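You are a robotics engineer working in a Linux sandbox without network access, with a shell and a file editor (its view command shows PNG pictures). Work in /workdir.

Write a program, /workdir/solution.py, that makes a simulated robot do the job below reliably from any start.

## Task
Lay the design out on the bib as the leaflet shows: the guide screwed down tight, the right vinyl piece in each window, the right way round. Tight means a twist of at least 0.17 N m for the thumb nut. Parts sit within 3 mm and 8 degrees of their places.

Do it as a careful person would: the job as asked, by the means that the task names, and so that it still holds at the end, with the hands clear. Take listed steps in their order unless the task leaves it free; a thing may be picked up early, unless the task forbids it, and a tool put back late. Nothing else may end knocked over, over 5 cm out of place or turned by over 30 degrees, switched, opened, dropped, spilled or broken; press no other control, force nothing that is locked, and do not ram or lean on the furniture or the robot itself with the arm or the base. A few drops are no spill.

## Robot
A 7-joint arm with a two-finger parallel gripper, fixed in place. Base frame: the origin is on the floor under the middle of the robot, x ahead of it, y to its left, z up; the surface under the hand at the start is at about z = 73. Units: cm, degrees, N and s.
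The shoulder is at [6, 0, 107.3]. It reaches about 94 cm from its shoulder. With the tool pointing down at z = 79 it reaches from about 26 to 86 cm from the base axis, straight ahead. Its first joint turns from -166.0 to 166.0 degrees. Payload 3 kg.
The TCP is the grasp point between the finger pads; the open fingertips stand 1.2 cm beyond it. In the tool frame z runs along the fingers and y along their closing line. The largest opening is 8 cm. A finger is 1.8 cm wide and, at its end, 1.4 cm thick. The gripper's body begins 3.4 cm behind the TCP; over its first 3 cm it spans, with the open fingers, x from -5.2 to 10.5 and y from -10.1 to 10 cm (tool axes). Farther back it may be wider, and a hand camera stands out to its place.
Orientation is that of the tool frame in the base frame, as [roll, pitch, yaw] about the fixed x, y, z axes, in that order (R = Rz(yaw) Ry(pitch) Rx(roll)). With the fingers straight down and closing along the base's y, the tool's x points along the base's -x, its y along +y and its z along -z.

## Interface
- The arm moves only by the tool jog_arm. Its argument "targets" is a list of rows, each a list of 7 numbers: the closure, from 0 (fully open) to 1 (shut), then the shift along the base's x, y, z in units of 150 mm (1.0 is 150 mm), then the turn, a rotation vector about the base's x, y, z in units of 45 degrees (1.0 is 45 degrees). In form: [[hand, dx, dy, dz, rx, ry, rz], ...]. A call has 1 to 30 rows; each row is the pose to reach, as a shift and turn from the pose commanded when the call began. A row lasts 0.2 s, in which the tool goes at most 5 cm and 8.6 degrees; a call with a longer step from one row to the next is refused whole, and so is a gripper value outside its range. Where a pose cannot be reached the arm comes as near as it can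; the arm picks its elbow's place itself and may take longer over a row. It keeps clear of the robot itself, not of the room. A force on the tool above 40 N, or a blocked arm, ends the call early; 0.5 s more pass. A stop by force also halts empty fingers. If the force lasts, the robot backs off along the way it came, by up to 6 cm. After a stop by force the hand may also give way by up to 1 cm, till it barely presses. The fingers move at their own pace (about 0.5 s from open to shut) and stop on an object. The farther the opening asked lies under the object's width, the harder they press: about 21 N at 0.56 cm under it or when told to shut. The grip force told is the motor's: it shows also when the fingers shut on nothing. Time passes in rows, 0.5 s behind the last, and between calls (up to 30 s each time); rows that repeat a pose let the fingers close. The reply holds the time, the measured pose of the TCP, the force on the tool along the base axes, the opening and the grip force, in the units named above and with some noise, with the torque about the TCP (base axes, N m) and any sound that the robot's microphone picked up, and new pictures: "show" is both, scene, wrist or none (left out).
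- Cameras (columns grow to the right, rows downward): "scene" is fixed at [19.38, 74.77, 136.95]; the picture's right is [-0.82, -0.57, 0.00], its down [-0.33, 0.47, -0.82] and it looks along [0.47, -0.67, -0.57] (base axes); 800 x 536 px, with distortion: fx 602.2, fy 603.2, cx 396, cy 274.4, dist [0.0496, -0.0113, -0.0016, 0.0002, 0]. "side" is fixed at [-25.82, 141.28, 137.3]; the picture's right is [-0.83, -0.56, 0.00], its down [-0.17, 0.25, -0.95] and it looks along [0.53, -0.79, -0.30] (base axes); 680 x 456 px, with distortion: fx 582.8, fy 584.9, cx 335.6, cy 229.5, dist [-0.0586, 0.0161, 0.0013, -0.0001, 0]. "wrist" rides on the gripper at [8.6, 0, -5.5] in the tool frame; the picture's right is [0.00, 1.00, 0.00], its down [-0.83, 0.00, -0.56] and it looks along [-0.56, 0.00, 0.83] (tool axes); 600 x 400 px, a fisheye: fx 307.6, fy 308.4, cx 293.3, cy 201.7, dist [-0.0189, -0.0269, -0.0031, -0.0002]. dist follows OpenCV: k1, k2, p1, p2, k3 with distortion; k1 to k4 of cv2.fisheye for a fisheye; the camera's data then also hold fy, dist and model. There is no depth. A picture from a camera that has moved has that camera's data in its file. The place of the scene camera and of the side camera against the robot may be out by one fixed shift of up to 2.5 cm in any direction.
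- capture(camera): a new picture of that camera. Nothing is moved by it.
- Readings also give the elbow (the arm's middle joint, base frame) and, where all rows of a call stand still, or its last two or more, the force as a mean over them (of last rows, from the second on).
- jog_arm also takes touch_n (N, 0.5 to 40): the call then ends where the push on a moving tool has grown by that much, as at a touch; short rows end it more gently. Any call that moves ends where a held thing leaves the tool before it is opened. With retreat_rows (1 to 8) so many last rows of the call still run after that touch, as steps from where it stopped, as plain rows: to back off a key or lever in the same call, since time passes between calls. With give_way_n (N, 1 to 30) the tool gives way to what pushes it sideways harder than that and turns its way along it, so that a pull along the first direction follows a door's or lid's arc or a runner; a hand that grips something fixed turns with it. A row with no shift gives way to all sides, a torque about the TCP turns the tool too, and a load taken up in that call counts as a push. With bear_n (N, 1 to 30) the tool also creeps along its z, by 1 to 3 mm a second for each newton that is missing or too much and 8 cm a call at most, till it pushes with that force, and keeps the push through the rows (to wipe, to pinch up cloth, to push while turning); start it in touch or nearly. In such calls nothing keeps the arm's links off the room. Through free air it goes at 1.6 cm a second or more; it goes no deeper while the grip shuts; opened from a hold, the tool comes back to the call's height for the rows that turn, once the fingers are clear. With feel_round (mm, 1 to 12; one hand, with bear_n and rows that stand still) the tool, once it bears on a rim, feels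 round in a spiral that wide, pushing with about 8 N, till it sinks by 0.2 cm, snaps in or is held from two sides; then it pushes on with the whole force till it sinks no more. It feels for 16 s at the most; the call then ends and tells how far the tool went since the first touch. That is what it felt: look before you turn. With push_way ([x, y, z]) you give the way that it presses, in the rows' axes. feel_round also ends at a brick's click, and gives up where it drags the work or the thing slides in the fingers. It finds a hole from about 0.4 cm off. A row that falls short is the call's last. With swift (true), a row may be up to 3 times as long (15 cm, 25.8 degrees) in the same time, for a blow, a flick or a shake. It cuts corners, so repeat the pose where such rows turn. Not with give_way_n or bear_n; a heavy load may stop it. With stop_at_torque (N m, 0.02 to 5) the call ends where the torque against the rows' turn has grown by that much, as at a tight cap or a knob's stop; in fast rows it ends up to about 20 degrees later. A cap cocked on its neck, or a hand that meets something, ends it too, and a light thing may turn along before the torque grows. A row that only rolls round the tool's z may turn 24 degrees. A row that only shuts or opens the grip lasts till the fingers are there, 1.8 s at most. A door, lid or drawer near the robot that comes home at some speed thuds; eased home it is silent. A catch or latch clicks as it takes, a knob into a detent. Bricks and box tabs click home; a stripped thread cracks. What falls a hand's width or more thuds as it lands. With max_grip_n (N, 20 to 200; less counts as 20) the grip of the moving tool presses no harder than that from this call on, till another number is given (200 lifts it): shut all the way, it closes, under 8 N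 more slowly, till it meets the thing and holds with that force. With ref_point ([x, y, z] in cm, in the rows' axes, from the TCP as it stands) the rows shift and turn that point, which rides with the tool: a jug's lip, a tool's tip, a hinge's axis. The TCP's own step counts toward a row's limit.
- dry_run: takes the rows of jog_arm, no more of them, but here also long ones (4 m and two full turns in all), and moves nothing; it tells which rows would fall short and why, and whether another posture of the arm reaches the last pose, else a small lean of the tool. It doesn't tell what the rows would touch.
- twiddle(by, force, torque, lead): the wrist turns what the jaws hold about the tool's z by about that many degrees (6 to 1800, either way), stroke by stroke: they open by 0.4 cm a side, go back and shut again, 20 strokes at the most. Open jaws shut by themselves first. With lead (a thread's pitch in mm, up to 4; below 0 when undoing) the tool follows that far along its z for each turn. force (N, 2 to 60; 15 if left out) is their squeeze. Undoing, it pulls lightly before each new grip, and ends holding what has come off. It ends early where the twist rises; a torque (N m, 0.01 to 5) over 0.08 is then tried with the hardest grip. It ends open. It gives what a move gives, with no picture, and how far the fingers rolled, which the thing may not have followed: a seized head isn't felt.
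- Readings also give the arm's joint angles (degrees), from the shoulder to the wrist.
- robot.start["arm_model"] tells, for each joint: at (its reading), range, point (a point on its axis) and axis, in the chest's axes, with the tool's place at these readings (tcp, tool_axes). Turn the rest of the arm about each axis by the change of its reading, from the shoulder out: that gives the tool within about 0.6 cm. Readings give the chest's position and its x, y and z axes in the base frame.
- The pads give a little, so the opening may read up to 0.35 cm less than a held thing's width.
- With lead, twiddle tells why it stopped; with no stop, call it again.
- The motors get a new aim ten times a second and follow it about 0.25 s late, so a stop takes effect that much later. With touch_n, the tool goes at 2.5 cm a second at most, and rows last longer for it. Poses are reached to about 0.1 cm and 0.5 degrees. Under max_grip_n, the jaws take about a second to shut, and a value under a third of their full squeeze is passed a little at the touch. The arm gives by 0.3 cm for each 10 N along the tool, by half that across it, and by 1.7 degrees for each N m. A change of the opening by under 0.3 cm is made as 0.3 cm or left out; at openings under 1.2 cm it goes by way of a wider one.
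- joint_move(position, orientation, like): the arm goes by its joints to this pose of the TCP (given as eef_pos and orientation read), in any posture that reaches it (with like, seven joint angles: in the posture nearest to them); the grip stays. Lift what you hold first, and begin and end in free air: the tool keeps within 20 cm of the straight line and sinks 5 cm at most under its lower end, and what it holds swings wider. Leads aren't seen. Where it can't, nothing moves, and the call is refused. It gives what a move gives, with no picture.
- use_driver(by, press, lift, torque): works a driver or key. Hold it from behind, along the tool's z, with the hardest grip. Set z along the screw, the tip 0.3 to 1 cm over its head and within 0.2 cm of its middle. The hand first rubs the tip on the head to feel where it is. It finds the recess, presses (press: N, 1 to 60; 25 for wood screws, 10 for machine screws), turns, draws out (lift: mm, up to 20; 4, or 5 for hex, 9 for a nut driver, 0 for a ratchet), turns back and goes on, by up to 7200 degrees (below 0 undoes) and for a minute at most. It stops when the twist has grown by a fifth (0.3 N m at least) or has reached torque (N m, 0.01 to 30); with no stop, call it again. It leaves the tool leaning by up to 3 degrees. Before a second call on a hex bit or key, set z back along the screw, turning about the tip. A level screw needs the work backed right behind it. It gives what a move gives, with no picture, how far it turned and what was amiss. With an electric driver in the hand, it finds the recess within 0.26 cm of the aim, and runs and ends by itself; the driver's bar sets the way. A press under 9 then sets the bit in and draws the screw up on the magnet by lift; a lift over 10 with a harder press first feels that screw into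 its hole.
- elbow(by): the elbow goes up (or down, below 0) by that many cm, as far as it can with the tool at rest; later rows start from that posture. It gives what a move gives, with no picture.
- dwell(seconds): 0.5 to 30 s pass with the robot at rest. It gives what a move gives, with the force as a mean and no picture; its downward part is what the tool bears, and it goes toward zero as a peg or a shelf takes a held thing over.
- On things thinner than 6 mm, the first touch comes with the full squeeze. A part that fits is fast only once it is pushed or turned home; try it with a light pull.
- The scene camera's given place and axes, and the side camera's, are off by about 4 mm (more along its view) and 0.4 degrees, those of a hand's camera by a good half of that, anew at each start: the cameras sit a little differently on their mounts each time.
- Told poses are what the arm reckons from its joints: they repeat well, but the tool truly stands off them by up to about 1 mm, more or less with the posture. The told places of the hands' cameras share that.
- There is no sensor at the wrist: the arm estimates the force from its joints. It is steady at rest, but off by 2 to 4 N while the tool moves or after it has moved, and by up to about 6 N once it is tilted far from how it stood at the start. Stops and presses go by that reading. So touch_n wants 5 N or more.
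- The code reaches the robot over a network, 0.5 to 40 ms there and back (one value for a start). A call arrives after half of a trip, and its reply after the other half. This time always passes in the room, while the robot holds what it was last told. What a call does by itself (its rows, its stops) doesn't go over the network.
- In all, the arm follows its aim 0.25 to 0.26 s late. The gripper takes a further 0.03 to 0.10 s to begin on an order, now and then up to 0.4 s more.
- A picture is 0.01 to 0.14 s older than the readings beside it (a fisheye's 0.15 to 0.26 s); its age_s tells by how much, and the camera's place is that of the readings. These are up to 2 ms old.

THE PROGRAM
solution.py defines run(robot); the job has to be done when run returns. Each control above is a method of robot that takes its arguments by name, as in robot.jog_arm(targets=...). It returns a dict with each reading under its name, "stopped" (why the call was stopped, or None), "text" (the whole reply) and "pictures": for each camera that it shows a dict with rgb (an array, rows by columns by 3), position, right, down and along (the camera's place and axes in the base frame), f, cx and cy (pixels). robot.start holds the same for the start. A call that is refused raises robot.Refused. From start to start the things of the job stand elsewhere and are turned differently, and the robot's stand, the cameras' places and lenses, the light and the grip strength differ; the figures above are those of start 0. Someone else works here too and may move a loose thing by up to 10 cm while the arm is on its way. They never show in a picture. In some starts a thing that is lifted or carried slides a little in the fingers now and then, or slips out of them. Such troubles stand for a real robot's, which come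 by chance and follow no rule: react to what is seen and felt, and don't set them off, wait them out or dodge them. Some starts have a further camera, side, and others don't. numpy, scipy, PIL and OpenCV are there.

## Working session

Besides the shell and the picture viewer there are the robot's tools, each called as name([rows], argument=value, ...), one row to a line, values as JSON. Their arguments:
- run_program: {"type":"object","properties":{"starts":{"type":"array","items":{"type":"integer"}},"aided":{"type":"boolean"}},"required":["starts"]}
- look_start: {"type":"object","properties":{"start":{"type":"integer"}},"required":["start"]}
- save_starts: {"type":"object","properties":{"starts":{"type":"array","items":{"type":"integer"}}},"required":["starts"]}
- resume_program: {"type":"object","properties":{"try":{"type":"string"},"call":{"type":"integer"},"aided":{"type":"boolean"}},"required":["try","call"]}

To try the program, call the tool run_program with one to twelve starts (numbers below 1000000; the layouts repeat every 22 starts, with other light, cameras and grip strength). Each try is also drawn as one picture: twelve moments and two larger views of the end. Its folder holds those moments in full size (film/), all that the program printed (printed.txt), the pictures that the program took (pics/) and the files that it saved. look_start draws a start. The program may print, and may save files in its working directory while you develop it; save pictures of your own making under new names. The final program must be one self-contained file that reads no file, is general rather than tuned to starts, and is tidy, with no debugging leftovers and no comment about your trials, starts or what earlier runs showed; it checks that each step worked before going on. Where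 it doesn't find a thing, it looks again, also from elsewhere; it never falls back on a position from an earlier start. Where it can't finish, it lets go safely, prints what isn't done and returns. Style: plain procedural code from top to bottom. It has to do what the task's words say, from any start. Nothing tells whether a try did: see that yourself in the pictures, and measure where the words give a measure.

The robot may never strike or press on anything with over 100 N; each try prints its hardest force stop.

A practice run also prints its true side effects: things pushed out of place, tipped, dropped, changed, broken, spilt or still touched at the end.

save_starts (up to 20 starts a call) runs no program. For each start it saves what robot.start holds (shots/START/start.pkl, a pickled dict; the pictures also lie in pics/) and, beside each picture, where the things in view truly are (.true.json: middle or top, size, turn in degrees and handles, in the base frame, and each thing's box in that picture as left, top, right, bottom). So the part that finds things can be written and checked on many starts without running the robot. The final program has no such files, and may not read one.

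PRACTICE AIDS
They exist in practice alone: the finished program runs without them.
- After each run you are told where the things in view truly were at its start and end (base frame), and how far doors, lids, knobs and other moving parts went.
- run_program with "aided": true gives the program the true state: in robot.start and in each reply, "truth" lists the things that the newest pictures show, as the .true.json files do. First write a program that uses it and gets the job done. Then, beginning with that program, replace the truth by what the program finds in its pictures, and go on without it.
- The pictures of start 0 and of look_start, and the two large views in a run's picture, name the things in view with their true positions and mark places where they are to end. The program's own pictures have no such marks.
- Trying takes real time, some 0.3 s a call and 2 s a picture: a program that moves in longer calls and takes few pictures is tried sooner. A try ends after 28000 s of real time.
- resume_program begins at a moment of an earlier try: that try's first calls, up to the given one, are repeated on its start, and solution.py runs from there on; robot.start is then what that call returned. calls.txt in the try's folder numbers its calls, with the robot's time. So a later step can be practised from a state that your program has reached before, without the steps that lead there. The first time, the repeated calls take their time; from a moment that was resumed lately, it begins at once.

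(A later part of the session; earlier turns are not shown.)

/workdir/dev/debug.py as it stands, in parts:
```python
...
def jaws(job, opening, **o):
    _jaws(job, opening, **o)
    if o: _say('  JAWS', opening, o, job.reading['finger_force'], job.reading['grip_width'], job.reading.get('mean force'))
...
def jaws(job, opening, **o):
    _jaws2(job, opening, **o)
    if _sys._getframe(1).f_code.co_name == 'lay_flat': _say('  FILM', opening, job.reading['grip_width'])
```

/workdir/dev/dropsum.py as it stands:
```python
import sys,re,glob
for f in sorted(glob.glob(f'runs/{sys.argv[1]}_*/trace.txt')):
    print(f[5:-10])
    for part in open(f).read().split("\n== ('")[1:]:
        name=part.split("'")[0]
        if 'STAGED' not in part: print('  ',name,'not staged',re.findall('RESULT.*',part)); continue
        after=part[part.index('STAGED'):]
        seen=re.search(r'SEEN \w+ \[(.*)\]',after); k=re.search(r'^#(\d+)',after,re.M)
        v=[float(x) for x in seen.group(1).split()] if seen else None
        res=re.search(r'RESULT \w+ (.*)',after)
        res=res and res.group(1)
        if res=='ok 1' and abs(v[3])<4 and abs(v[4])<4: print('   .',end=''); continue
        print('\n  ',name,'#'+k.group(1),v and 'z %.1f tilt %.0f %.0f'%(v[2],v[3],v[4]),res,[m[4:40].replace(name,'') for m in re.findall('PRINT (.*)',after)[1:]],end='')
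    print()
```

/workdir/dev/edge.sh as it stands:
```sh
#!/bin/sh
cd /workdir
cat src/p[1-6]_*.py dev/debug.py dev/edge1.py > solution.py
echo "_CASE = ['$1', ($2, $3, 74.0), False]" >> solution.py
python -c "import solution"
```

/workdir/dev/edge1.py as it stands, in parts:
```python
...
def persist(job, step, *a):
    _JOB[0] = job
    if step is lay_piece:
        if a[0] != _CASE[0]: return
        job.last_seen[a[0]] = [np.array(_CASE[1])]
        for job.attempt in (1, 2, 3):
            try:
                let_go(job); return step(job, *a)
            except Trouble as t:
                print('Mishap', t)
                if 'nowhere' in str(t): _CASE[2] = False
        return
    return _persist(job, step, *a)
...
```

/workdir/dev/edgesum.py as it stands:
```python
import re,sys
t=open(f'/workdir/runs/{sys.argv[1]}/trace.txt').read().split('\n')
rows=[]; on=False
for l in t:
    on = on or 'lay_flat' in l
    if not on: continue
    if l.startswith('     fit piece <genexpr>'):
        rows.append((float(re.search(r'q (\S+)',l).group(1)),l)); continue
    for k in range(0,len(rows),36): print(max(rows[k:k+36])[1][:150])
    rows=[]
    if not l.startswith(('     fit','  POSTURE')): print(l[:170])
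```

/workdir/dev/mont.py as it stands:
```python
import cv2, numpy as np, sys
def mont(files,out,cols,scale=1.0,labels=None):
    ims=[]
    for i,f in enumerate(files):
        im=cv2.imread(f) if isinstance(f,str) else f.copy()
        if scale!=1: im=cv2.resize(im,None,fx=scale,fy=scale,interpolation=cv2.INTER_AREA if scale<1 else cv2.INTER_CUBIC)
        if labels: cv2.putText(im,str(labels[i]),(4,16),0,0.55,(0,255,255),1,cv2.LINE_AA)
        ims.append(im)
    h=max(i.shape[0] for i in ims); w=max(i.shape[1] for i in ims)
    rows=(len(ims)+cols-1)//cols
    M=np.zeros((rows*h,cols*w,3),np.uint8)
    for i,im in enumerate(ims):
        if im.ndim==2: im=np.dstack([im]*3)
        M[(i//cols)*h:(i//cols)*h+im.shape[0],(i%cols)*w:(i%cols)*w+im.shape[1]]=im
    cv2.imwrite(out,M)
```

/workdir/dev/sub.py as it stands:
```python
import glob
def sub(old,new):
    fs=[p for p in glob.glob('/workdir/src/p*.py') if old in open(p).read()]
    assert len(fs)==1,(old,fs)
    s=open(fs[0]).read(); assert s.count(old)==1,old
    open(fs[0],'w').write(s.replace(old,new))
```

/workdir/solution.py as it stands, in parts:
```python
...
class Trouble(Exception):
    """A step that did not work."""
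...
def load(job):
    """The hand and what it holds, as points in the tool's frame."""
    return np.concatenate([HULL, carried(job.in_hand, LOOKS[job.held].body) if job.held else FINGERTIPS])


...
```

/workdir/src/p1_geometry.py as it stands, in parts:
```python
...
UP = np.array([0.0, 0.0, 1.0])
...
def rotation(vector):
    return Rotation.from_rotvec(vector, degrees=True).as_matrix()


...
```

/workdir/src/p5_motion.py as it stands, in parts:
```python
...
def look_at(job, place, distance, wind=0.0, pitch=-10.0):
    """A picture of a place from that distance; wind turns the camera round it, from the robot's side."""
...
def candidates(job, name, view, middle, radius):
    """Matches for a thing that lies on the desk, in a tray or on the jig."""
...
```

```bash
cd /workdir && python dev/edgesum.py 078_start4410 | grep -v "^#" | head -40; cp final_070.py solution.py
```

```text
     fit piece <genexpr> 4 q 0.28 [  74.62   -0.88   77.03 -167.98   69.82  104.53] d [0.19 0.24 0.13] [2.66 4.2  3.12]
     fit piece <genexpr> 4 q 0.44 [ 71.68   8.86  76.95 156.46  58.31  63.8 ] d [-0.11  0.03  0.05] [ 11.83 -12.69  -4.49]
     fit piece <genexpr> 4 q 0.35 [  79.77   -2.18   74.1  -163.8    66.54   16.26] d [-0.16 -0.09 -0.61] [ 6.44 -5.55  1.02]
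     fit piece <genexpr> 4 q 0.40 [  77.1    -4.86   74.2  -161.72   63.36  -68.81] d [-0.19  0.09 -0.51] [-8.11 -8.41  4.12]
     fit piece <genexpr> 4 q 0.35 [ 72.22   4.67  76.94 174.93 -74.08 108.55] d [0.07 0.02 0.04] [ 1.3  -1.25 13.68]
     fit piece <genexpr> 4 q 0.45 [ 71.05   4.46  76.97 143.54 -77.89 148.66] d [0.2  0.18 0.07] [ 9.63 -3.21 -6.72]
     fit piece <genexpr> 4 q 0.40 [  73.34    6.64   77.11 -147.98   75.84   32.53] d [-0.36 -0.03  0.21] [7.39 5.   1.61]
  EDGE time 12.397231423000001
PRINT Mishap the Y is nowhere to be seen
     fit piece <genexpr> 4 q 0.31 [ 74.12  -3.08  77.17 176.64 -56.42  95.33] d [0.05 0.07 0.27] [-16.49  -2.21   2.24]
     fit piece <genexpr> 4 q 0.51 [  77.     -4.43   74.94 -166.48  -57.31   75.8 ] d [-0.07 -0.08  0.23] [-14.77   7.57  -1.79]
     fit piece <genexpr> 4 q 0.82 [ 71.48   4.59  76.91 179.95 -79.39 109.93] d [0.51 0.07 0.01] [  5.8    2.69 -10.12]
  EDGE time 5.52715766
  EDGE [ 71.48   4.59  76.91 179.95 -79.39 109.93]
  FILM 2 2.02
  creep DOWN  [-0.05  0.    0.02] [ 0.16 -0.15  0.43] [1.02, 1.18, 0.23]
  FILM 0 0.02
  creep DOWN  [ 0.05 -0.02 -0.04] [ 0.2  -0.   -0.28] [0.19, 0.67, 0.13]
  FILM 1.2 1.24
  RESEMBLES Y True
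  PLAN Y (180, 0, 0)
  creep DOWN  [ 0.04  0.04 -0.04] [ 0.01 -0.1  -0.2 ] [1.22, 0.9, 0.21]
  creep   [-0.02 -0.01 -0.01] [ 0.19  0.1  -0.32] [0.27, 0.16, 0.23]
  creep   [-0.04  0.05  0.04] [-0.07 -0.18  0.36] [-0.13, 0.99, 0.37]
  creep DOWN  [ 0.03 -0.03 -0.03] [ 0.11  0.23 -0.04] [0.54, 0.72, -0.42]
  LIES Y True
PRINT Done.
END clock 1162.5 mount [  8.32   0.25  -5.41 -34.1    0.16  89.97]
```

```bash
cd /workdir && python - <<'E'
import sys; sys.path.insert(0,'dev')
from sub import sub
sub('''    if not 0.015 < job.reading['grip_width'] < 0.2:
        jaws(job, 2)
        raise Trouble(f'the fingers do not get hold of the {name}')
''','''    if job.reading['grip_width'] > 0.2:
        jaws(job, 2)
        raise Trouble(f'the fingers met something beside the {name}')
''')
sub('''    job.held, job.last_seen[name] = None, [place]
''','''    job.held, job.last_seen[name] = None, [place, piece[:3, 3]]
''')
E
cat src/p[1-6]_*.py dev/debug.py dev/drops2.py > solution.py && python -c "import solution"
```

```text
(no output)
```

run_program(starts=[4401,4403,4405,4407,4409,4416])

```text
start 4401: the program ran to its end; ended at 1987 s after 1062 calls; force stops 0; side effects: none; picture: runs/079_start4401/film.png
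truly, at the start (base frame, cm): pressing jig middle [70.9, 9.8, 75.0], turned -87.0 degrees; vinyl letter middle [42.1, -11.8, 74.0], turned -77.0 degrees; vinyl letter middle [49.7, -10.4, 74.0], turned -177.0 degrees; vinyl heart motif middle [67.4, -13.6, 74.5], turned 103.0 degrees; vinyl letter middle [75.7, -13.4, 74.5], turned 13.0 degrees; vinyl letter middle [75.2, -33.1, 74.5], turned -45.0 degrees; vinyl diamond motif middle [83.2, -29.7, 74.5], turned -148.0 degrees; vinyl letter middle [72.0, -21.5, 74.5], turned 155.0 degrees; vinyl flower motif middle [78.2, -19.9, 74.5], turned 47.0 degrees; placement guide middle [69.7, 46.4, 75.0], turned 178.0 degrees; thumb nut middle [61.0, 32.8, 74.2], turned 138.0 degrees; thumb nut middle [74.2, 33.9, 74.2], turned 88.0 degrees; vinyl star motif middle [59.2, -23.0, 74.5], turned -98.0 degrees; transfer tray middle [70.0, -23.0, 73.6], turned -90.0 degrees; vinyl ring motif middle [66.4, -30.2, 74.5], turned -85.0 degrees
truly, at the end (base frame, cm): pressing jig middle [70.9, 9.8, 75.0], turned -87.0 degrees; vinyl letter middle [74.3, 6.3, 76.4], turned -87.0 degrees; vinyl letter middle [73.9, 13.5, 76.4], turned -87.0 degrees; vinyl heart motif middle [68.0, 9.6, 76.4], turned -87.0 degrees; vinyl letter middle [76.3, -4.9, 74.4], turned -11.0 degrees; vinyl letter middle [73.7, 17.1, 76.4], turned -87.0 degrees; vinyl diamond motif middle [75.1, -6.8, 74.2], turned 47.0 degrees; vinyl letter middle [74.1, 9.9, 76.4], turned -87.0 degrees; vinyl flower motif middle [69.0, 13.2, 76.4], turned -87.0 degrees; placement guide middle [72.4, 9.8, 76.9], turned -87.0 degrees; thumb nut middle [61.0, 32.8, 74.2], turned 138.0 degrees; thumb nut middle [74.2, 33.9, 74.2], turned 88.0 degrees; vinyl star motif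 middle [59.2, -23.0, 74.5], turned -98.0 degrees; vinyl ring motif middle [66.4, -30.2, 74.5], turned -85.0 degrees; transfer tray middle [70.0, -23.0, 73.6], turned -90.0 degrees
FAILED Y
FAILED diamond
Done.

start 4403: the program ran to its end; ended at 967 s after 532 calls; force stops 0; side effects: none; picture: runs/079_start4403/film.png
truly, at the start (base frame, cm): pressing jig middle [71.9, 4.3, 75.0], turned -91.0 degrees; vinyl letter middle [48.3, -15.7, 74.0], turned 6.0 degrees; vinyl letter middle [61.8, -19.2, 74.5], turned -119.0 degrees; vinyl heart motif middle [80.0, -21.4, 74.5], turned 83.0 degrees; vinyl letter middle [67.4, -18.1, 74.5], turned 10.0 degrees; vinyl letter middle [67.5, -29.9, 74.5], turned -40.0 degrees; vinyl diamond motif middle [73.6, -28.0, 74.5], turned -87.0 degrees; vinyl letter middle [80.6, -28.1, 74.5], turned 145.0 degrees; vinyl flower motif middle [73.7, -18.1, 74.5], turned -149.0 degrees; placement guide middle [68.3, 39.7, 75.0], turned 179.0 degrees; thumb nut middle [59.8, 28.1, 74.2], turned -1.0 degrees; thumb nut middle [77.6, 28.6, 74.2], turned 42.0 degrees
truly, at the end (base frame, cm): pressing jig middle [71.9, 4.3, 75.0], turned -91.0 degrees; vinyl letter middle [75.2, 0.6, 76.4], turned -90.0 degrees; vinyl letter middle [75.2, 7.9, 76.4], turned -91.0 degrees; vinyl heart motif middle [68.9, 4.4, 76.4], turned -91.0 degrees; vinyl letter middle [75.2, -3.0, 76.4], turned -90.0 degrees; vinyl letter middle [75.3, 11.4, 76.4], turned -90.0 degrees; vinyl diamond motif middle [70.1, 0.7, 76.4], turned -91.0 degrees; vinyl letter middle [75.2, 4.2, 76.4], turned -91.0 degrees; vinyl flower motif middle [70.2, 7.8, 76.4], turned -90.0 degrees; placement guide middle [73.4, 4.3, 76.9],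 turned -91.0 degrees; thumb nut middle [59.8, 28.1, 74.2], turned -1.0 degrees; thumb nut middle [77.6, 28.6, 74.2], turned 42.0 degrees; vinyl star motif middle [59.2, -29.1, 74.5], turned -98.0 degrees
Done.

start 4405: the program ran to its end; ended at 1056 s after 579 calls; force stops 0; side effects: none; picture: runs/079_start4405/film.png
truly, at the start (base frame, cm): pressing jig middle [62.5, 0.4, 75.0], turned -160.0 degrees; vinyl letter middle [41.0, -34.7, 74.0], turned -82.0 degrees; vinyl letter middle [51.5, -34.6, 74.0], turned 100.0 degrees; vinyl heart motif middle [66.4, -25.8, 74.5], turned -80.0 degrees; vinyl letter middle [82.4, -37.8, 74.5], turned 46.0 degrees; vinyl letter middle [75.0, -23.0, 74.5], turned 166.0 degrees; vinyl diamond motif middle [69.9, -34.9, 74.5], turned -28.0 degrees; vinyl letter middle [77.0, -40.6, 74.5], turned -5.0 degrees; vinyl flower motif middle [83.3, -25.8, 74.5], turned 77.0 degrees; placement guide middle [71.1, 39.6, 75.0], turned 179.0 degrees; thumb nut middle [60.5, 29.2, 74.2], turned -92.0 degrees; thumb nut middle [80.0, 28.0, 74.2], turned -28.0 degrees; vinyl star motif middle [59.2, -33.0, 74.5], turned -98.0 degrees
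truly, at the end (base frame, cm): pressing jig middle [62.5, 0.4, 75.0], turned -160.0 degrees; vinyl letter middle [60.2, -3.8, 76.4], turned -160.0 degrees; vinyl letter middle [67.0, -1.4, 76.4], turned -160.0 degrees; vinyl heart motif middle [61.5, 3.2, 76.4], turned -161.0 degrees; vinyl letter middle [56.8, -4.9, 76.4], turned -160.0 degrees; vinyl letter middle [70.3, -0.2, 76.4], turned -160.0 degrees; vinyl diamond motif middle [58.5, 0.9, 76.4], turned -161.0 degrees; vinyl letter middle [63.9, -3.6, 76.8], turned -159.0 degrees; vinyl flower motif middle [65.3, 3.3, 76.4], turned -161.0 degrees; placement guide middle [63.0, -0.9, 76.9], turned -160.0 degrees; thumb nut middle [60.5, 29.2, 74.2], turned -92.0 degrees; thumb nut middle [80.0, 28.0, 74.2], turned -28.0 degrees; vinyl star motif middle [59.2, -33.0, 74.5], turned -98.0 degrees
FAILED C
Done.

start 4407: the program ran to its end; ended at 1895 s after 999 calls; force stops 0; side effects: none; picture: runs/079_start4407/film.png
truly, at the start (base frame, cm): pressing jig middle [60.5, 7.0, 75.0], turned -162.0 degrees; vinyl letter middle [60.5, -30.7, 74.5], turned 44.0 degrees; vinyl letter middle [45.9, -21.6, 74.0], turned 126.0 degrees; vinyl heart motif middle [66.2, -18.0, 74.5], turned -113.0 degrees; vinyl letter middle [66.4, -23.0, 74.5], turned -94.0 degrees; vinyl letter middle [81.9, -23.2, 74.5], turned -102.0 degrees; vinyl diamond motif middle [83.1, -14.7, 74.5], turned 56.0 degrees; vinyl letter middle [80.9, -28.9, 74.5], turned 175.0 degrees; vinyl flower motif middle [72.6, -26.4, 74.5], turned 25.0 degrees; placement guide middle [68.2, 46.7, 75.0], turned 176.0 degrees; thumb nut middle [64.1, 26.8, 73.7], turned 81.0 degrees; thumb nut middle [80.8, 34.8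, 74.2], turned 45.0 degrees; vinyl star motif middle [59.2, -23.0, 74.5], turned -98.0 degrees; vinyl ring motif middle [66.4, -30.2, 74.5], turned -85.0 degrees; transfer tray middle [70.0, -23.0, 73.6], turned -90.0 degrees
truly, at the end (base frame, cm): pressing jig middle [60.5, 7.0, 75.0], turned -162.0 degrees; vinyl letter middle [55.4, -12.0, 73.3], turned -87.0 degrees; vinyl letter middle [64.9, 5.1, 76.4], turned -162.0 degrees; vinyl heart motif middle [59.5, 9.8, 76.4], turned -162.0 degrees; vinyl letter middle [58.8, -8.2, 74.8], turned -165.0 degrees; vinyl letter middle [68.4, 6.2, 76.4], turned -162.0 degrees; vinyl diamond motif middle [56.5, 7.6, 76.4], turned -162.0 degrees; vinyl letter middle [61.5, 4.0, 76.4], turned -162.0 degrees; vinyl flower motif middle [63.3, 9.8, 76.4], turned -162.0 degrees; placement guide middle [60.9, 5.7, 76.9], turned -162.0 degrees; thumb nut middle [64.1, 26.8, 73.7], turned 81.0 degrees; thumb nut middle [80.8, 34.8, 74.2], turned 45.0 degrees; vinyl star motif middle [59.2, -23.0, 74.5], turned -98.0 degrees
FAILED K
FAILED Y
Done.

start 4409: the program ran to its end; ended at 1512 s after 795 calls; force stops 0; side effects: none; picture: runs/079_start4409/film.png
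truly, at the start (base frame, cm): pressing jig middle [61.0, 3.1, 75.0], turned -171.0 degrees; vinyl letter middle [49.0, -28.3, 74.0], turned 62.0 degrees; vinyl letter middle [59.9, -19.3, 74.5], turned -160.0 degrees; vinyl heart motif middle [73.1, -25.2, 74.5], turned -11.0 degrees; vinyl letter middle [79.4, -31.3, 74.5], turned -5.0 degrees; vinyl letter middle [80.4, -23.7, 74.5], turned 180.0 degrees; vinyl diamond motif middle [65.8, -28.7, 74.5], turned -13.0 degrees; vinyl letter middle [72.9, -37.8, 74.5], turned 163.0 degrees; vinyl flower motif middle [82.1, -37.3, 74.5], turned -98.0 degrees; placement guide middle [72.9, 44.5, 75.0], turned 178.0 degrees; thumb nut middle [62.4, 22.3, 73.7], turned -173.0 degrees; thumb nut middle [79.4, 33.7, 74.2], turned -170.0 degrees; vinyl star motif middle [59.2, -28.0, 74.5], turned -98.0 degrees; vinyl ring motif middle [66.4, -35.2, 74.5], turned -85.0 degrees; transfer tray middle [70.0, -28.0, 73.6], turned -90.0 degrees
truly, at the end (base frame, cm): pressing jig middle [61.0, 3.1, 75.0], turned -171.0 degrees; vinyl letter middle [48.5, -14.9, 74.2], turned 157.0 degrees; vinyl letter middle [65.0, 0.4, 76.4], turned -171.0 degrees; vinyl heart motif middle [60.4, 5.9, 76.4], turned -171.0 degrees; vinyl letter middle [54.3, -1.2, 76.4], turned -171.0 degrees; vinyl letter middle [68.6, 0.9, 76.4], turned -171.0 degrees; vinyl diamond motif middle [57.1, 4.2, 76.4], turned -171.0 degrees; vinyl letter middle [61.4, -0.2, 76.4], turned -171.0 degrees; vinyl flower motif middle [64.3, 5.3, 76.4], turned -172.0 degrees; placement guide middle [61.1, 1.6, 76.9], turned -171.0 degrees; thumb nut middle [62.4, 22.3, 73.7], turned -173.0 degrees; thumb nut middle [79.4, 33.7, 74.2], turned -170.0 degrees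; vinyl star motif middle [59.2, -28.0, 74.5], turned -98.0 degrees
FAILED K
Done.

start 4416: the program ran to its end; ended at 1611 s after 860 calls; force stops 0; side effects: none; picture: runs/079_start4416/film.png
truly, at the start (base frame, cm): pressing jig middle [66.9, 14.3, 75.0], turned -98.0 degrees; vinyl letter middle [47.7, -17.6, 74.0], turned 173.0 degrees; vinyl letter middle [59.2, -25.2, 74.5], turned -87.0 degrees; vinyl heart motif middle [63.5, -11.0, 74.5], turned -164.0 degrees; vinyl letter middle [66.4, -18.0, 74.5], turned -94.0 degrees; vinyl letter middle [81.0, -23.4, 74.5], turned -42.0 degrees; vinyl diamond motif middle [76.8, -10.9, 74.5], turned -156.0 degrees; vinyl letter middle [73.6, -25.2, 74.5], turned -80.0 degrees; vinyl flower motif middle [73.8, -18.5, 74.5], turned 38.0 degrees; placement guide middle [71.8, 52.9, 75.0], turned -179.0 degrees; thumb nut middle [61.3, 39.1, 74.2], turned 56.0 degrees; thumb nut middle [74.8, 39.8, 74.2], turned 179.0 degrees; vinyl star motif middle [59.2, -18.0, 74.5], turned -98.0 degrees; vinyl ring motif middle [66.4, -25.2, 74.5], turned -85.0 degrees; transfer tray middle [70.0, -18.0, 73.6], turned -90.0 degrees
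truly, at the end (base frame, cm): pressing jig middle [66.9, 14.3, 75.0], turned -98.0 degrees; vinyl letter middle [57.2, -4.9, 73.4], turned 11.0 degrees; vinyl letter middle [70.6, 17.5, 76.4], turned -98.0 degrees; vinyl heart motif middle [64.0, 14.7, 76.4], turned -98.0 degrees; vinyl letter middle [69.1, 6.7, 76.4], turned -98.0 degrees; vinyl letter middle [71.1, 21.1, 76.4], turned -98.0 degrees; vinyl diamond motif middle [64.6, 11.0, 76.4], turned -98.0 degrees; vinyl letter middle [70.2, 14.0, 76.4], turned -98.0 degrees; vinyl flower motif middle [70.2, -4.3, 75.0], turned -1.0 degrees; placement guide middle [68.3, 14.2, 76.9], turned -98.0 degrees; thumb nut middle [61.3, 39.1, 74.2], turned 56.0 degrees; thumb nut middle [74.8, 39.8, 74.2], turned 179.0 degrees; vinyl star motif middle [59.2, -18.0, 74.5], turned -98.0 degrees; transfer tray middle [70.0, -18.0, 73.6], turned -90.0 degrees
Mishap: the guide does not sit well in the fingers.
FAILED K
FAILED flower
Done.
```

```bash
cd /workdir && cp final_070.py solution.py; python dev/dropsum.py 079; grep -c "RESULT .* ok" runs/079_*/trace.txt; grep -n "FILM\|FAILED\|passed its limit" runs/079_*/trace.txt | cut -c1-170
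```

```text
079_start4401
   .   .   .   .
   Y #87 z 75.0 tilt -7 3 FAILED [' is not in the fingers', ' does not seem to lie in its window', ' is not in the fingers', ' does not seem to lie in its window']   .   .
   diamond #204 None FAILED [' is nowhere to be seen', ' is nowhere to be seen', '.']
079_start4403

   L #31 z 75.3 tilt -2 10 ok 1 []
   U #46 z 75.3 tilt -0 1 ok 2 []   .   .
   Y #87 z 74.2 tilt 27 14 ok 1 []   .   .   .
079_start4405

   L #31 z 74.1 tilt -39 0 ok 2 ['fingers met something beside the ']   .
   C #61 z 75.8 tilt 0 1 FAILED ['fingers met something beside the ', 'fingers met something beside the ', 'fingers met something beside the ', 'fingers met something beside the ']   .   .   .   .   .
079_start4407
   .   .   .
   K #74 None FAILED [' is nowhere to be seen']
   Y #119 None FAILED [' is nowhere to be seen', ' is nowhere to be seen']   .
   heart #243 z 73.8 tilt -1 32 ok 1 []   .
079_start4409

   L #31 z 73.7 tilt -13 0 ok 1 []   .   .
   K #74 None FAILED [' is nowhere to be seen', ' is nowhere to be seen']   .   .   .   .
079_start4416
   .   .   .
   K #81 None FAILED [' is nowhere to be seen', ' is nowhere to be seen']
   Y #167 z 75.5 tilt 0 10 ok 1 []
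   flower #181 z 74.2 tilt -36 -0 FAILED ['fingers met something beside the flo', 'fingers met something beside the flo', 'fingers met something beside the flo', 'fingers met something beside the flo']   .   .
runs/079_start4401/trace.txt:6
runs/079_start4403/trace.txt:8
runs/079_start4405/trace.txt:7
runs/079_start4407/trace.txt:6
runs/079_start4409/trace.txt:7
runs/079_start4416/trace.txt:6
runs/079_start4401/trace.txt:841:RESULT Y FAILED
runs/079_start4401/trace.txt:1037:  FILM 2 2.02
runs/079_start4401/trace.txt:1039:  FILM 0 0.0
runs/079_start4401/trace.txt:1041:  FILM 1.2 1.21
runs/079_start4401/trace.txt:1660:RESULT diamond FAILED
runs/079_start4405/trace.txt:404:RESULT C FAILED
runs/079_start4407/trace.txt:587:RESULT K FAILED
runs/079_start4407/trace.txt:1850:RESULT Y FAILED
runs/079_start4409/trace.txt:788:RESULT K FAILED
runs/079_start4416/trace.txt:659:RESULT K FAILED
runs/079_start4416/trace.txt:864:RESULT flower FAILED
```

```bash
cd /workdir && md5sum solution.py final_070.py && python - <<'E'
import sys,pickle,cv2; sys.path.insert(0,'dev')
from mont import mont
ims=[];labs=[]
for s,k0 in [(4401,204),(4407,74),(4407,119),(4409,74),(4416,81)]:
    L=pickle.load(open(f'runs/079_start{s}/log.pkl','rb'))
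    ks=[k for k in range(k0,len(L)) if 'find_on_edge' in L[k]['tag']][:4]
    for k in ks:
        ims.append(L[k]['pic']['rgb'][:320,80:520,::-1]); labs.append((s,k))
mont(ims,'dev/a.png',4,1,labs)
E
for s in 4401 4407 4409 4416; do echo == $s; python dev/edgesum.py 079_start$s | grep -E "genexpr|RESULT .* FAILED|FILM|STAGED" | cut -c1-100 | awk '/FAILED|FILM|STAGED/{print;next} {if ($6>0.42) print}' | head -24; done
```

```text
b7652954aa3496f100718a8a9de23ecc  solution.py
b7652954aa3496f100718a8a9de23ecc  final_070.py
== 4401
     fit piece <genexpr> 4 q 0.81 [  67.58   -8.03   74.97  -93.13    0.07 -179.76] d [-0.09  0.03 -
  FILM 2 2.02
  FILM 0 0.0
  FILM 1.2 1.21
  STAGED DROP diamond [  74.12   -6.47   78.73   -0.37   -3.53 -115.83]
     fit piece <genexpr> 4 q 0.44 [  74.46    7.27   76.8  -152.25   80.02  118.74] d [ 0.41 -0.19 -
     fit piece <genexpr> 4 q 0.48 [ 74.94 -10.54  73.64 171.9  -59.36  99.4 ] d [ 0.05 -0.02 -1.07] 
     fit piece <genexpr> 4 q 0.45 [  74.34    7.26   76.97 -177.86   68.01   93.95] d [ 0.41 -0.2   
     fit piece <genexpr> 4 q 0.50 [  79.34   -9.51   74.28 -175.69   61.54  -85.53] d [-0.21 -0.42 -
RESULT diamond FAILED
== 4407
     fit piece <genexpr> 4 q 0.43 [  46.26   -2.04   74.18 -176.61  -52.56   14.08] d [-0.54 -0.3  -
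RESULT K FAILED
  STAGED DROP Y [  55.89   -0.89   78.7     0.02   -0.04 -154.47]
     fit piece <genexpr> 4 q 0.43 [  47.01   -2.21   74.89 -156.21  -40.69  -16.38] d [ 0.11 -0.21  
     fit piece <genexpr> 4 q 0.43 [ 62.92   4.76  76.18 157.56  68.46  -0.61] d [ 0.47 -0.24 -0.72] 
     fit piece <genexpr> 4 q 0.44 [ 68.08 -18.48  74.88 -89.5   10.85  67.25] d [ 0.03  0.08 -0.31] 
     fit piece <genexpr> 4 q 0.45 [ 73.87 -25.1   74.54 -85.53   4.18 114.31] d [ 0.06 -0.31 -0.64] 
RESULT Y FAILED
  STAGED DROP flower [  63.98    8.42   79.7     0.     -0.   -169.85]
  STAGED DROP heart [  62.11   -1.16   79.7    -0.03    0.12 -142.58]
  STAGED DROP diamond [ 73.69  -5.43  79.69   0.34  -0.2  110.86]
== 4409
RESULT K FAILED
  STAGED DROP Y [ 69.24 -16.9   79.72  -0.19   3.2   87.68]
  STAGED DROP flower [  74.3   -19.85   78.54    1.57   13.26 -106.8 ]
  STAGED DROP heart [ 69.69 -12.25  79.69  -0.06  -0.16  73.18]
  STAGED DROP diamond [ 59.87  -1.69  79.71  -0.19  -0.1  149.71]
== 4416
RESULT K FAILED
  STAGED DROP Y [ 68.83   3.99  78.78   0.01   0.02 -97.56]
  STAGED DROP flower [ 69.99  -4.08  79.27  -1.13  -9.12 -18.66]
RESULT flower FAILED
  STAGED DROP heart [ 63.93  13.95  78.77   0.01   0.01 -98.9 ]
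  STAGED DROP diamond [ 64.68  11.01  78.78   0.     0.   -97.98]
```

View /workdir/dev/a.png

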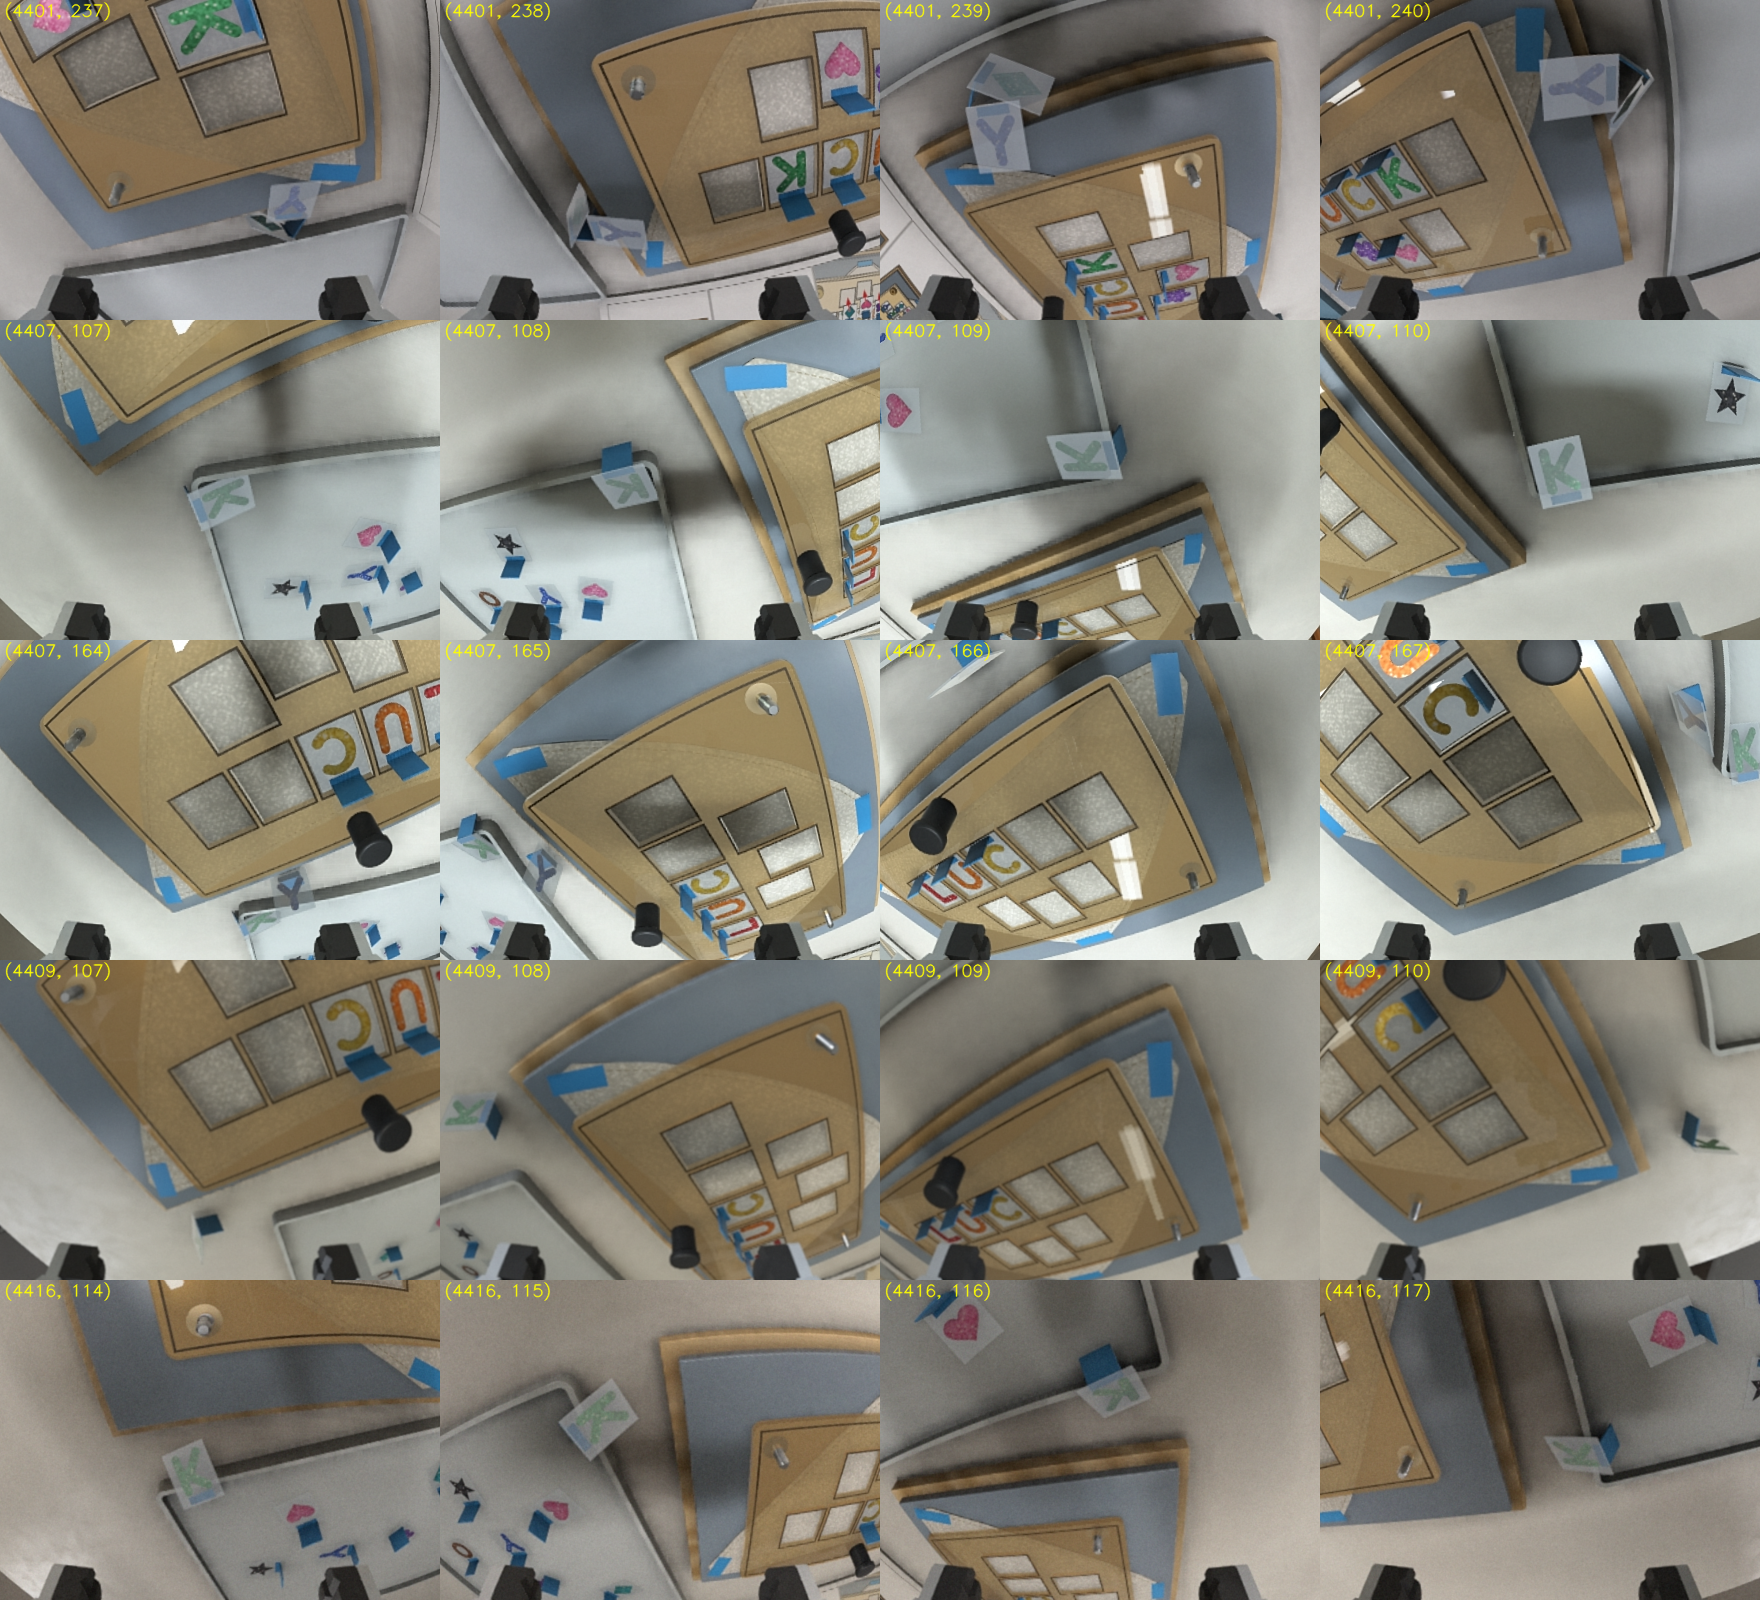

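```bash
cd /workdir && python - <<'E'
import sys; sys.path.insert(0,'dev')
from sub import sub
sub('''    """Looks from all round at where a piece was last; gives its pose if it stands there with its film upright."""
    for place in job.last_seen.get(name, []):
        shots = [look_at(job, place, 18, wind + 15 * job.attempt, 8) for wind in (-120, -30, 60, 150)]
        found, tabs = [match for view, _ in shots for match in candidates(job, 'tab', view, place, 8)], []
''','''    """Looks from all round for a piece with its film upright, where it was last or, on later attempts, beside that."""
    aside = rotation(UP * 60 * job.attempt) @ (7, 0, 0) * (job.attempt > 1)
    for place in job.last_seen.get(name, []):
        shots = [look_at(job, place + aside, 18, wind + 15 * job.attempt, 8) for wind in (-120, -30, 60, 150)]
        found, tabs = [match for view, _ in shots for match in candidates(job, 'tab', view, place + aside, 9)], []
''')
E
sed -i 's/for job.attempt in (1, 2, 3):/for job.attempt in range(1, 8):/' dev/edge1.py
grep -E "^#(119|164|165|166|167) " runs/079_start4407/trace.txt | cut -c1-150; grep -E "^#(74|107|108|109|110) " runs/079_start4409/trace.txt | cut -c1-150; grep "STAGED DROP K" runs/079_start4409/trace.txt; awk 'length>120{print FILENAME": "FNR}' src/*.py
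```

```text
#119 call 471 lay_piece>pick_up>find>look_at [  55.65    3.5    84.27  179.9    -5.   -117.7 ] w 7.99 q3 12.8
#164 call 615 lay_piece>lay_flat>find_on_edge>look_at [ 54.63   2.18  84.55 179.9    8.3   76.9 ] w 7.99 q3 -4.7
#165 call 617 lay_piece>lay_flat>find_on_edge>look_at [  54.25    1.82   84.5  -179.8     8.2   166.7 ] w 7.99 q3 9.7
#166 call 619 lay_piece>lay_flat>find_on_edge>look_at [  54.64    1.39   84.5  -179.9     8.2  -103.  ] w 7.99 q3 40.4
#167 call 625 lay_piece>lay_flat>find_on_edge>look_at [ 55.07   1.8   84.51 179.8    7.8  -13.2 ] w 7.99 q3 9.0
#74 call 296 lay_piece>pick_up>find>look_at [  54.2    -2.52   84.53  179.8    -5.1  -124.8 ] w 7.94 q3 -3.5
#107 call 410 lay_piece>lay_flat>find_on_edge>look_at [ 52.85  -3.23  84.6  179.7    7.8   69.9 ] w 7.94 q3 -7.4
#108 call 412 lay_piece>lay_flat>find_on_edge>look_at [ 52.3   -3.95  84.64 179.7    7.8  159.6 ] w 7.94 q3 6.6
#109 call 414 lay_piece>lay_flat>find_on_edge>look_at [  53.01   -4.54   84.61  179.7     7.6  -110.2 ] w 7.94 q3 32.3
#110 call 420 lay_piece>lay_flat>find_on_edge>look_at [ 53.6   -3.86  84.63 180.     7.8  -19.6 ] w 7.94 q3 8.1
  STAGED DROP K [ 52.1   -7.09  78.71   0.17   0.1  156.9 ]
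```

```bash
cd /workdir && dev/edge.sh Y 54.65 1.8
```

```text
(no output)
```

resume_program(try="079_start4407", call=471)

```text
start 4407: the program ran to its end; ended at 1289 s after 187 calls; force stops 0; side effects: none; picture: runs/080_start4407/film.png
truly, at the start (base frame, cm): pressing jig middle [60.5, 7.0, 75.0], turned -162.0 degrees; vinyl letter middle [60.5, -30.7, 74.5], turned 44.0 degrees; vinyl letter middle [45.9, -21.6, 74.0], turned 126.0 degrees; vinyl heart motif middle [66.2, -18.0, 74.5], turned -113.0 degrees; vinyl letter middle [66.4, -23.0, 74.5], turned -94.0 degrees; vinyl letter middle [81.9, -23.2, 74.5], turned -102.0 degrees; vinyl diamond motif middle [83.1, -14.7, 74.5], turned 56.0 degrees; vinyl letter middle [80.9, -28.9, 74.5], turned 175.0 degrees; vinyl flower motif middle [72.6, -26.4, 74.5], turned 25.0 degrees; placement guide middle [68.2, 46.7, 75.0], turned 176.0 degrees; thumb nut middle [64.1, 26.8, 73.7], turned 81.0 degrees; thumb nut middle [80.8, 34.8, 74.2], turned 45.0 degrees; vinyl star motif middle [59.2, -23.0, 74.5], turned -98.0 degrees; vinyl ring motif middle [66.4, -30.2, 74.5], turned -85.0 degrees; transfer tray middle [70.0, -23.0, 73.6], turned -90.0 degrees
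truly, at the end (base frame, cm): pressing jig middle [60.5, 7.0, 75.0], turned -162.0 degrees; vinyl letter middle [55.4, -12.0, 73.3], turned -87.0 degrees; vinyl letter middle [64.9, 5.1, 76.4], turned -162.0 degrees; vinyl heart motif middle [66.2, -18.0, 74.5], turned -113.0 degrees; vinyl letter middle [54.6, 1.8, 76.4], turned -162.0 degrees; vinyl letter middle [68.4, 6.2, 76.4], turned -162.0 degrees; vinyl diamond motif middle [83.1, -14.7, 74.5], turned 55.0 degrees; vinyl letter middle [61.5, 4.0, 76.4], turned -162.0 degrees; vinyl flower motif middle [72.6, -26.4, 74.5], turned 25.0 degrees; placement guide middle [61.0, 5.7, 76.9], turned -162.0 degrees; thumb nut middle [64.1, 26.8, 73.7], turned 81.0 degrees; thumb nut middle [80.8, 34.8, 74.2], turned 45.0 degrees; vinyl star motif middle [59.2, -23.0, 74.5], turned -98.0 degrees; transfer tray middle [70.0, -23.0, 73.6], turned -90.0 degrees
Mishap the Y is nowhere to be seen
Mishap the Y is nowhere to be seen
Mishap the Y is nowhere to be seen
Done.
```

```bash
cd /workdir && python dev/edgesum.py 080_start4407 | grep -v "^#" | awk '!/genexpr/{print;next} {if ($6>0.46) print}' | cut -c1-130 | head -40; dev/edge.sh K 52.95 -3.9
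```

```text
     fit piece <genexpr> 4 q 0.47 [ 62.97   5.05  76.17 128.13  75.03 -33.13] d [ 0.39  0.05 -0.73] [-13.81   2.22 -12.94]
  EDGE time 9.698202569
PRINT Mishap the Y is nowhere to be seen
  EDGE time 3.2083468600000007
PRINT Mishap the Y is nowhere to be seen
     fit piece <genexpr> 4 q 0.54 [ 50.93  -7.24  74.88 173.92  55.64 -78.55] d [0.35 0.37 0.17] [-17.58   0.91  16.86]
  EDGE time 3.1833036690000007
PRINT Mishap the Y is nowhere to be seen
     fit piece <genexpr> 4 q 0.74 [  58.58   -7.24   74.92  -92.84   -0.3  -165.88] d [ 0.71  0.38 -0.27] [ -0.26   0.22 -15.88]
  EDGE time 3.4345622510000027
  EDGE [  58.58   -7.24   74.92  -92.84   -0.3  -165.88]
  FILM 2 2.05
  creep DOWN  [-0.01 -0.01 -0.02] [-0.02  0.1  -0.  ] [0.77, 0.18, 3.06]
  FILM 0 0.04
  creep DOWN  [ 0.03 -0.02  0.02] [ 0.2  -0.03 -0.  ] [0.66, 1.34, 2.55]
  FILM 1.2 1.15
  RESEMBLES Y True
  PLAN Y (180, 0, 0)
  creep DOWN  [0.03 0.07 0.03] [-0.12 -0.08 -0.15] [1.73, -0.57, 1.93]
  creep   [-0.01  0.   -0.04] [0.43 0.14 0.39] [1.69, -0.72, 2.73]
  creep   [ 0.02 -0.09  0.02] [ 0.01 -0.2  -0.18] [1.33, -1.26, 2.76]
  creep DOWN  [-0.03  0.06 -0.06] [ 0.01 -0.2  -0.18] [1.2, -1.22, 2.07]
  LIES Y True
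PRINT Done.
END clock 1288.6 mount [  8.95   0.07  -5.76 -34.29  -0.07  89.97]
```

resume_program(try="079_start4409", call=296)

```text
start 4409: the program ran to its end; ended at 906 s after 169 calls; force stops 0; side effects: none; picture: runs/081_start4409/film.png
truly, at the start (base frame, cm): pressing jig middle [61.0, 3.1, 75.0], turned -171.0 degrees; vinyl letter middle [49.0, -28.3, 74.0], turned 62.0 degrees; vinyl letter middle [59.9, -19.3, 74.5], turned -160.0 degrees; vinyl heart motif middle [73.1, -25.2, 74.5], turned -11.0 degrees; vinyl letter middle [79.4, -31.3, 74.5], turned -5.0 degrees; vinyl letter middle [80.4, -23.7, 74.5], turned 180.0 degrees; vinyl diamond motif middle [65.8, -28.7, 74.5], turned -13.0 degrees; vinyl letter middle [72.9, -37.8, 74.5], turned 163.0 degrees; vinyl flower motif middle [82.1, -37.3, 74.5], turned -98.0 degrees; placement guide middle [72.9, 44.5, 75.0], turned 178.0 degrees; thumb nut middle [62.4, 22.3, 73.7], turned -173.0 degrees; thumb nut middle [79.4, 33.7, 74.2], turned -170.0 degrees; vinyl star motif middle [59.2, -28.0, 74.5], turned -98.0 degrees; vinyl ring motif middle [66.4, -35.2, 74.5], turned -85.0 degrees; transfer tray middle [70.0, -28.0, 73.6], turned -90.0 degrees
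truly, at the end (base frame, cm): pressing jig middle [61.0, 3.1, 75.0], turned -171.0 degrees; vinyl letter middle [57.8, -0.8, 76.4], turned -172.0 degrees; vinyl letter middle [65.0, 0.4, 76.4], turned -171.0 degrees; vinyl heart motif middle [73.1, -25.2, 74.5], turned -11.0 degrees; vinyl letter middle [79.4, -31.2, 74.5], turned -5.0 degrees; vinyl letter middle [68.6, 0.9, 76.4], turned -171.0 degrees; vinyl diamond motif middle [65.8, -28.7, 74.5], turned -13.0 degrees; vinyl letter middle [61.4, -0.2, 76.4], turned -171.0 degrees; vinyl flower motif middle [82.1, -37.2, 74.5], turned -97.0 degrees; placement guide middle [61.1, 1.6, 76.9], turned -171.0 degrees; thumb nut middle [62.4, 22.3, 73.7], turned -173.0 degrees; thumb nut middle [79.4, 33.7, 74.2], turned -170.0 degrees; vinyl star motif middle [59.2, -28.0, 74.5], turned -98.0 degrees; transfer tray middle [70.0, -27.9, 73.6], turned -90.0 degrees
Mishap the K is nowhere to be seen
Mishap the K is nowhere to be seen
Done.
```

```bash
cd /workdir && python dev/edgesum.py 081_start4409 | grep -v "^#" | awk '!/genexpr/{print;next} {if ($6>0.46) print}' | cut -c1-130 | head -40; cp final_070.py solution.py
```

```text
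  EDGE time 7.274638856999999
PRINT Mishap the K is nowhere to be seen
  EDGE time 3.7817956079999995
PRINT Mishap the K is nowhere to be seen
  !! call 113 lay_piece>lay_flat>find_on_edge>find_on_edge>look_at>travel>move None [-0.14  0.05 -0.04] [0.72, -0.67, -1.11] w 7.9
     fit piece <genexpr> 4 q 0.71 [  47.49  -14.54   74.39 -178.53   72.44  158.84] d [-0.33  0.09 -0.32] [ -0.33   0.63 -22.56]
  EDGE time 3.656887153000003
  EDGE [  47.49  -14.54   74.39 -178.53   72.44  158.84]
  FILM 2 2.05
  creep DOWN  [-0.05 -0.   -0.04] [0.26 0.11 0.  ] [1.01, -1.06, -0.37]
  FILM 0 0.03
  creep DOWN  [-0.04  0.07  0.02] [-0.09  0.11 -0.24] [-0.71, 0.08, -0.06]
  FILM 1.2 1.22
  RESEMBLES K True
  PLAN K (180, 0, 0)
  creep DOWN  [-0.03 -0.01 -0.01] [ 0.18 -0.13  0.12] [-0.26, -0.98, -0.18]
  creep   [0.02 0.03 0.01] [0.09 0.05 0.18] [0.56, -0.47, -0.23]
  creep   [-0.02  0.02 -0.02] [0.18 0.11 0.1 ] [0.42, -0.13, -0.58]
  creep DOWN  [-0.01 -0.02  0.03] [0.18 0.11 0.1 ] [0.69, -0.73, -0.78]
  LIES K True
PRINT Done.
END clock 905.5 mount [  8.77   0.24  -5.57 -34.22   0.08  90.19]
```

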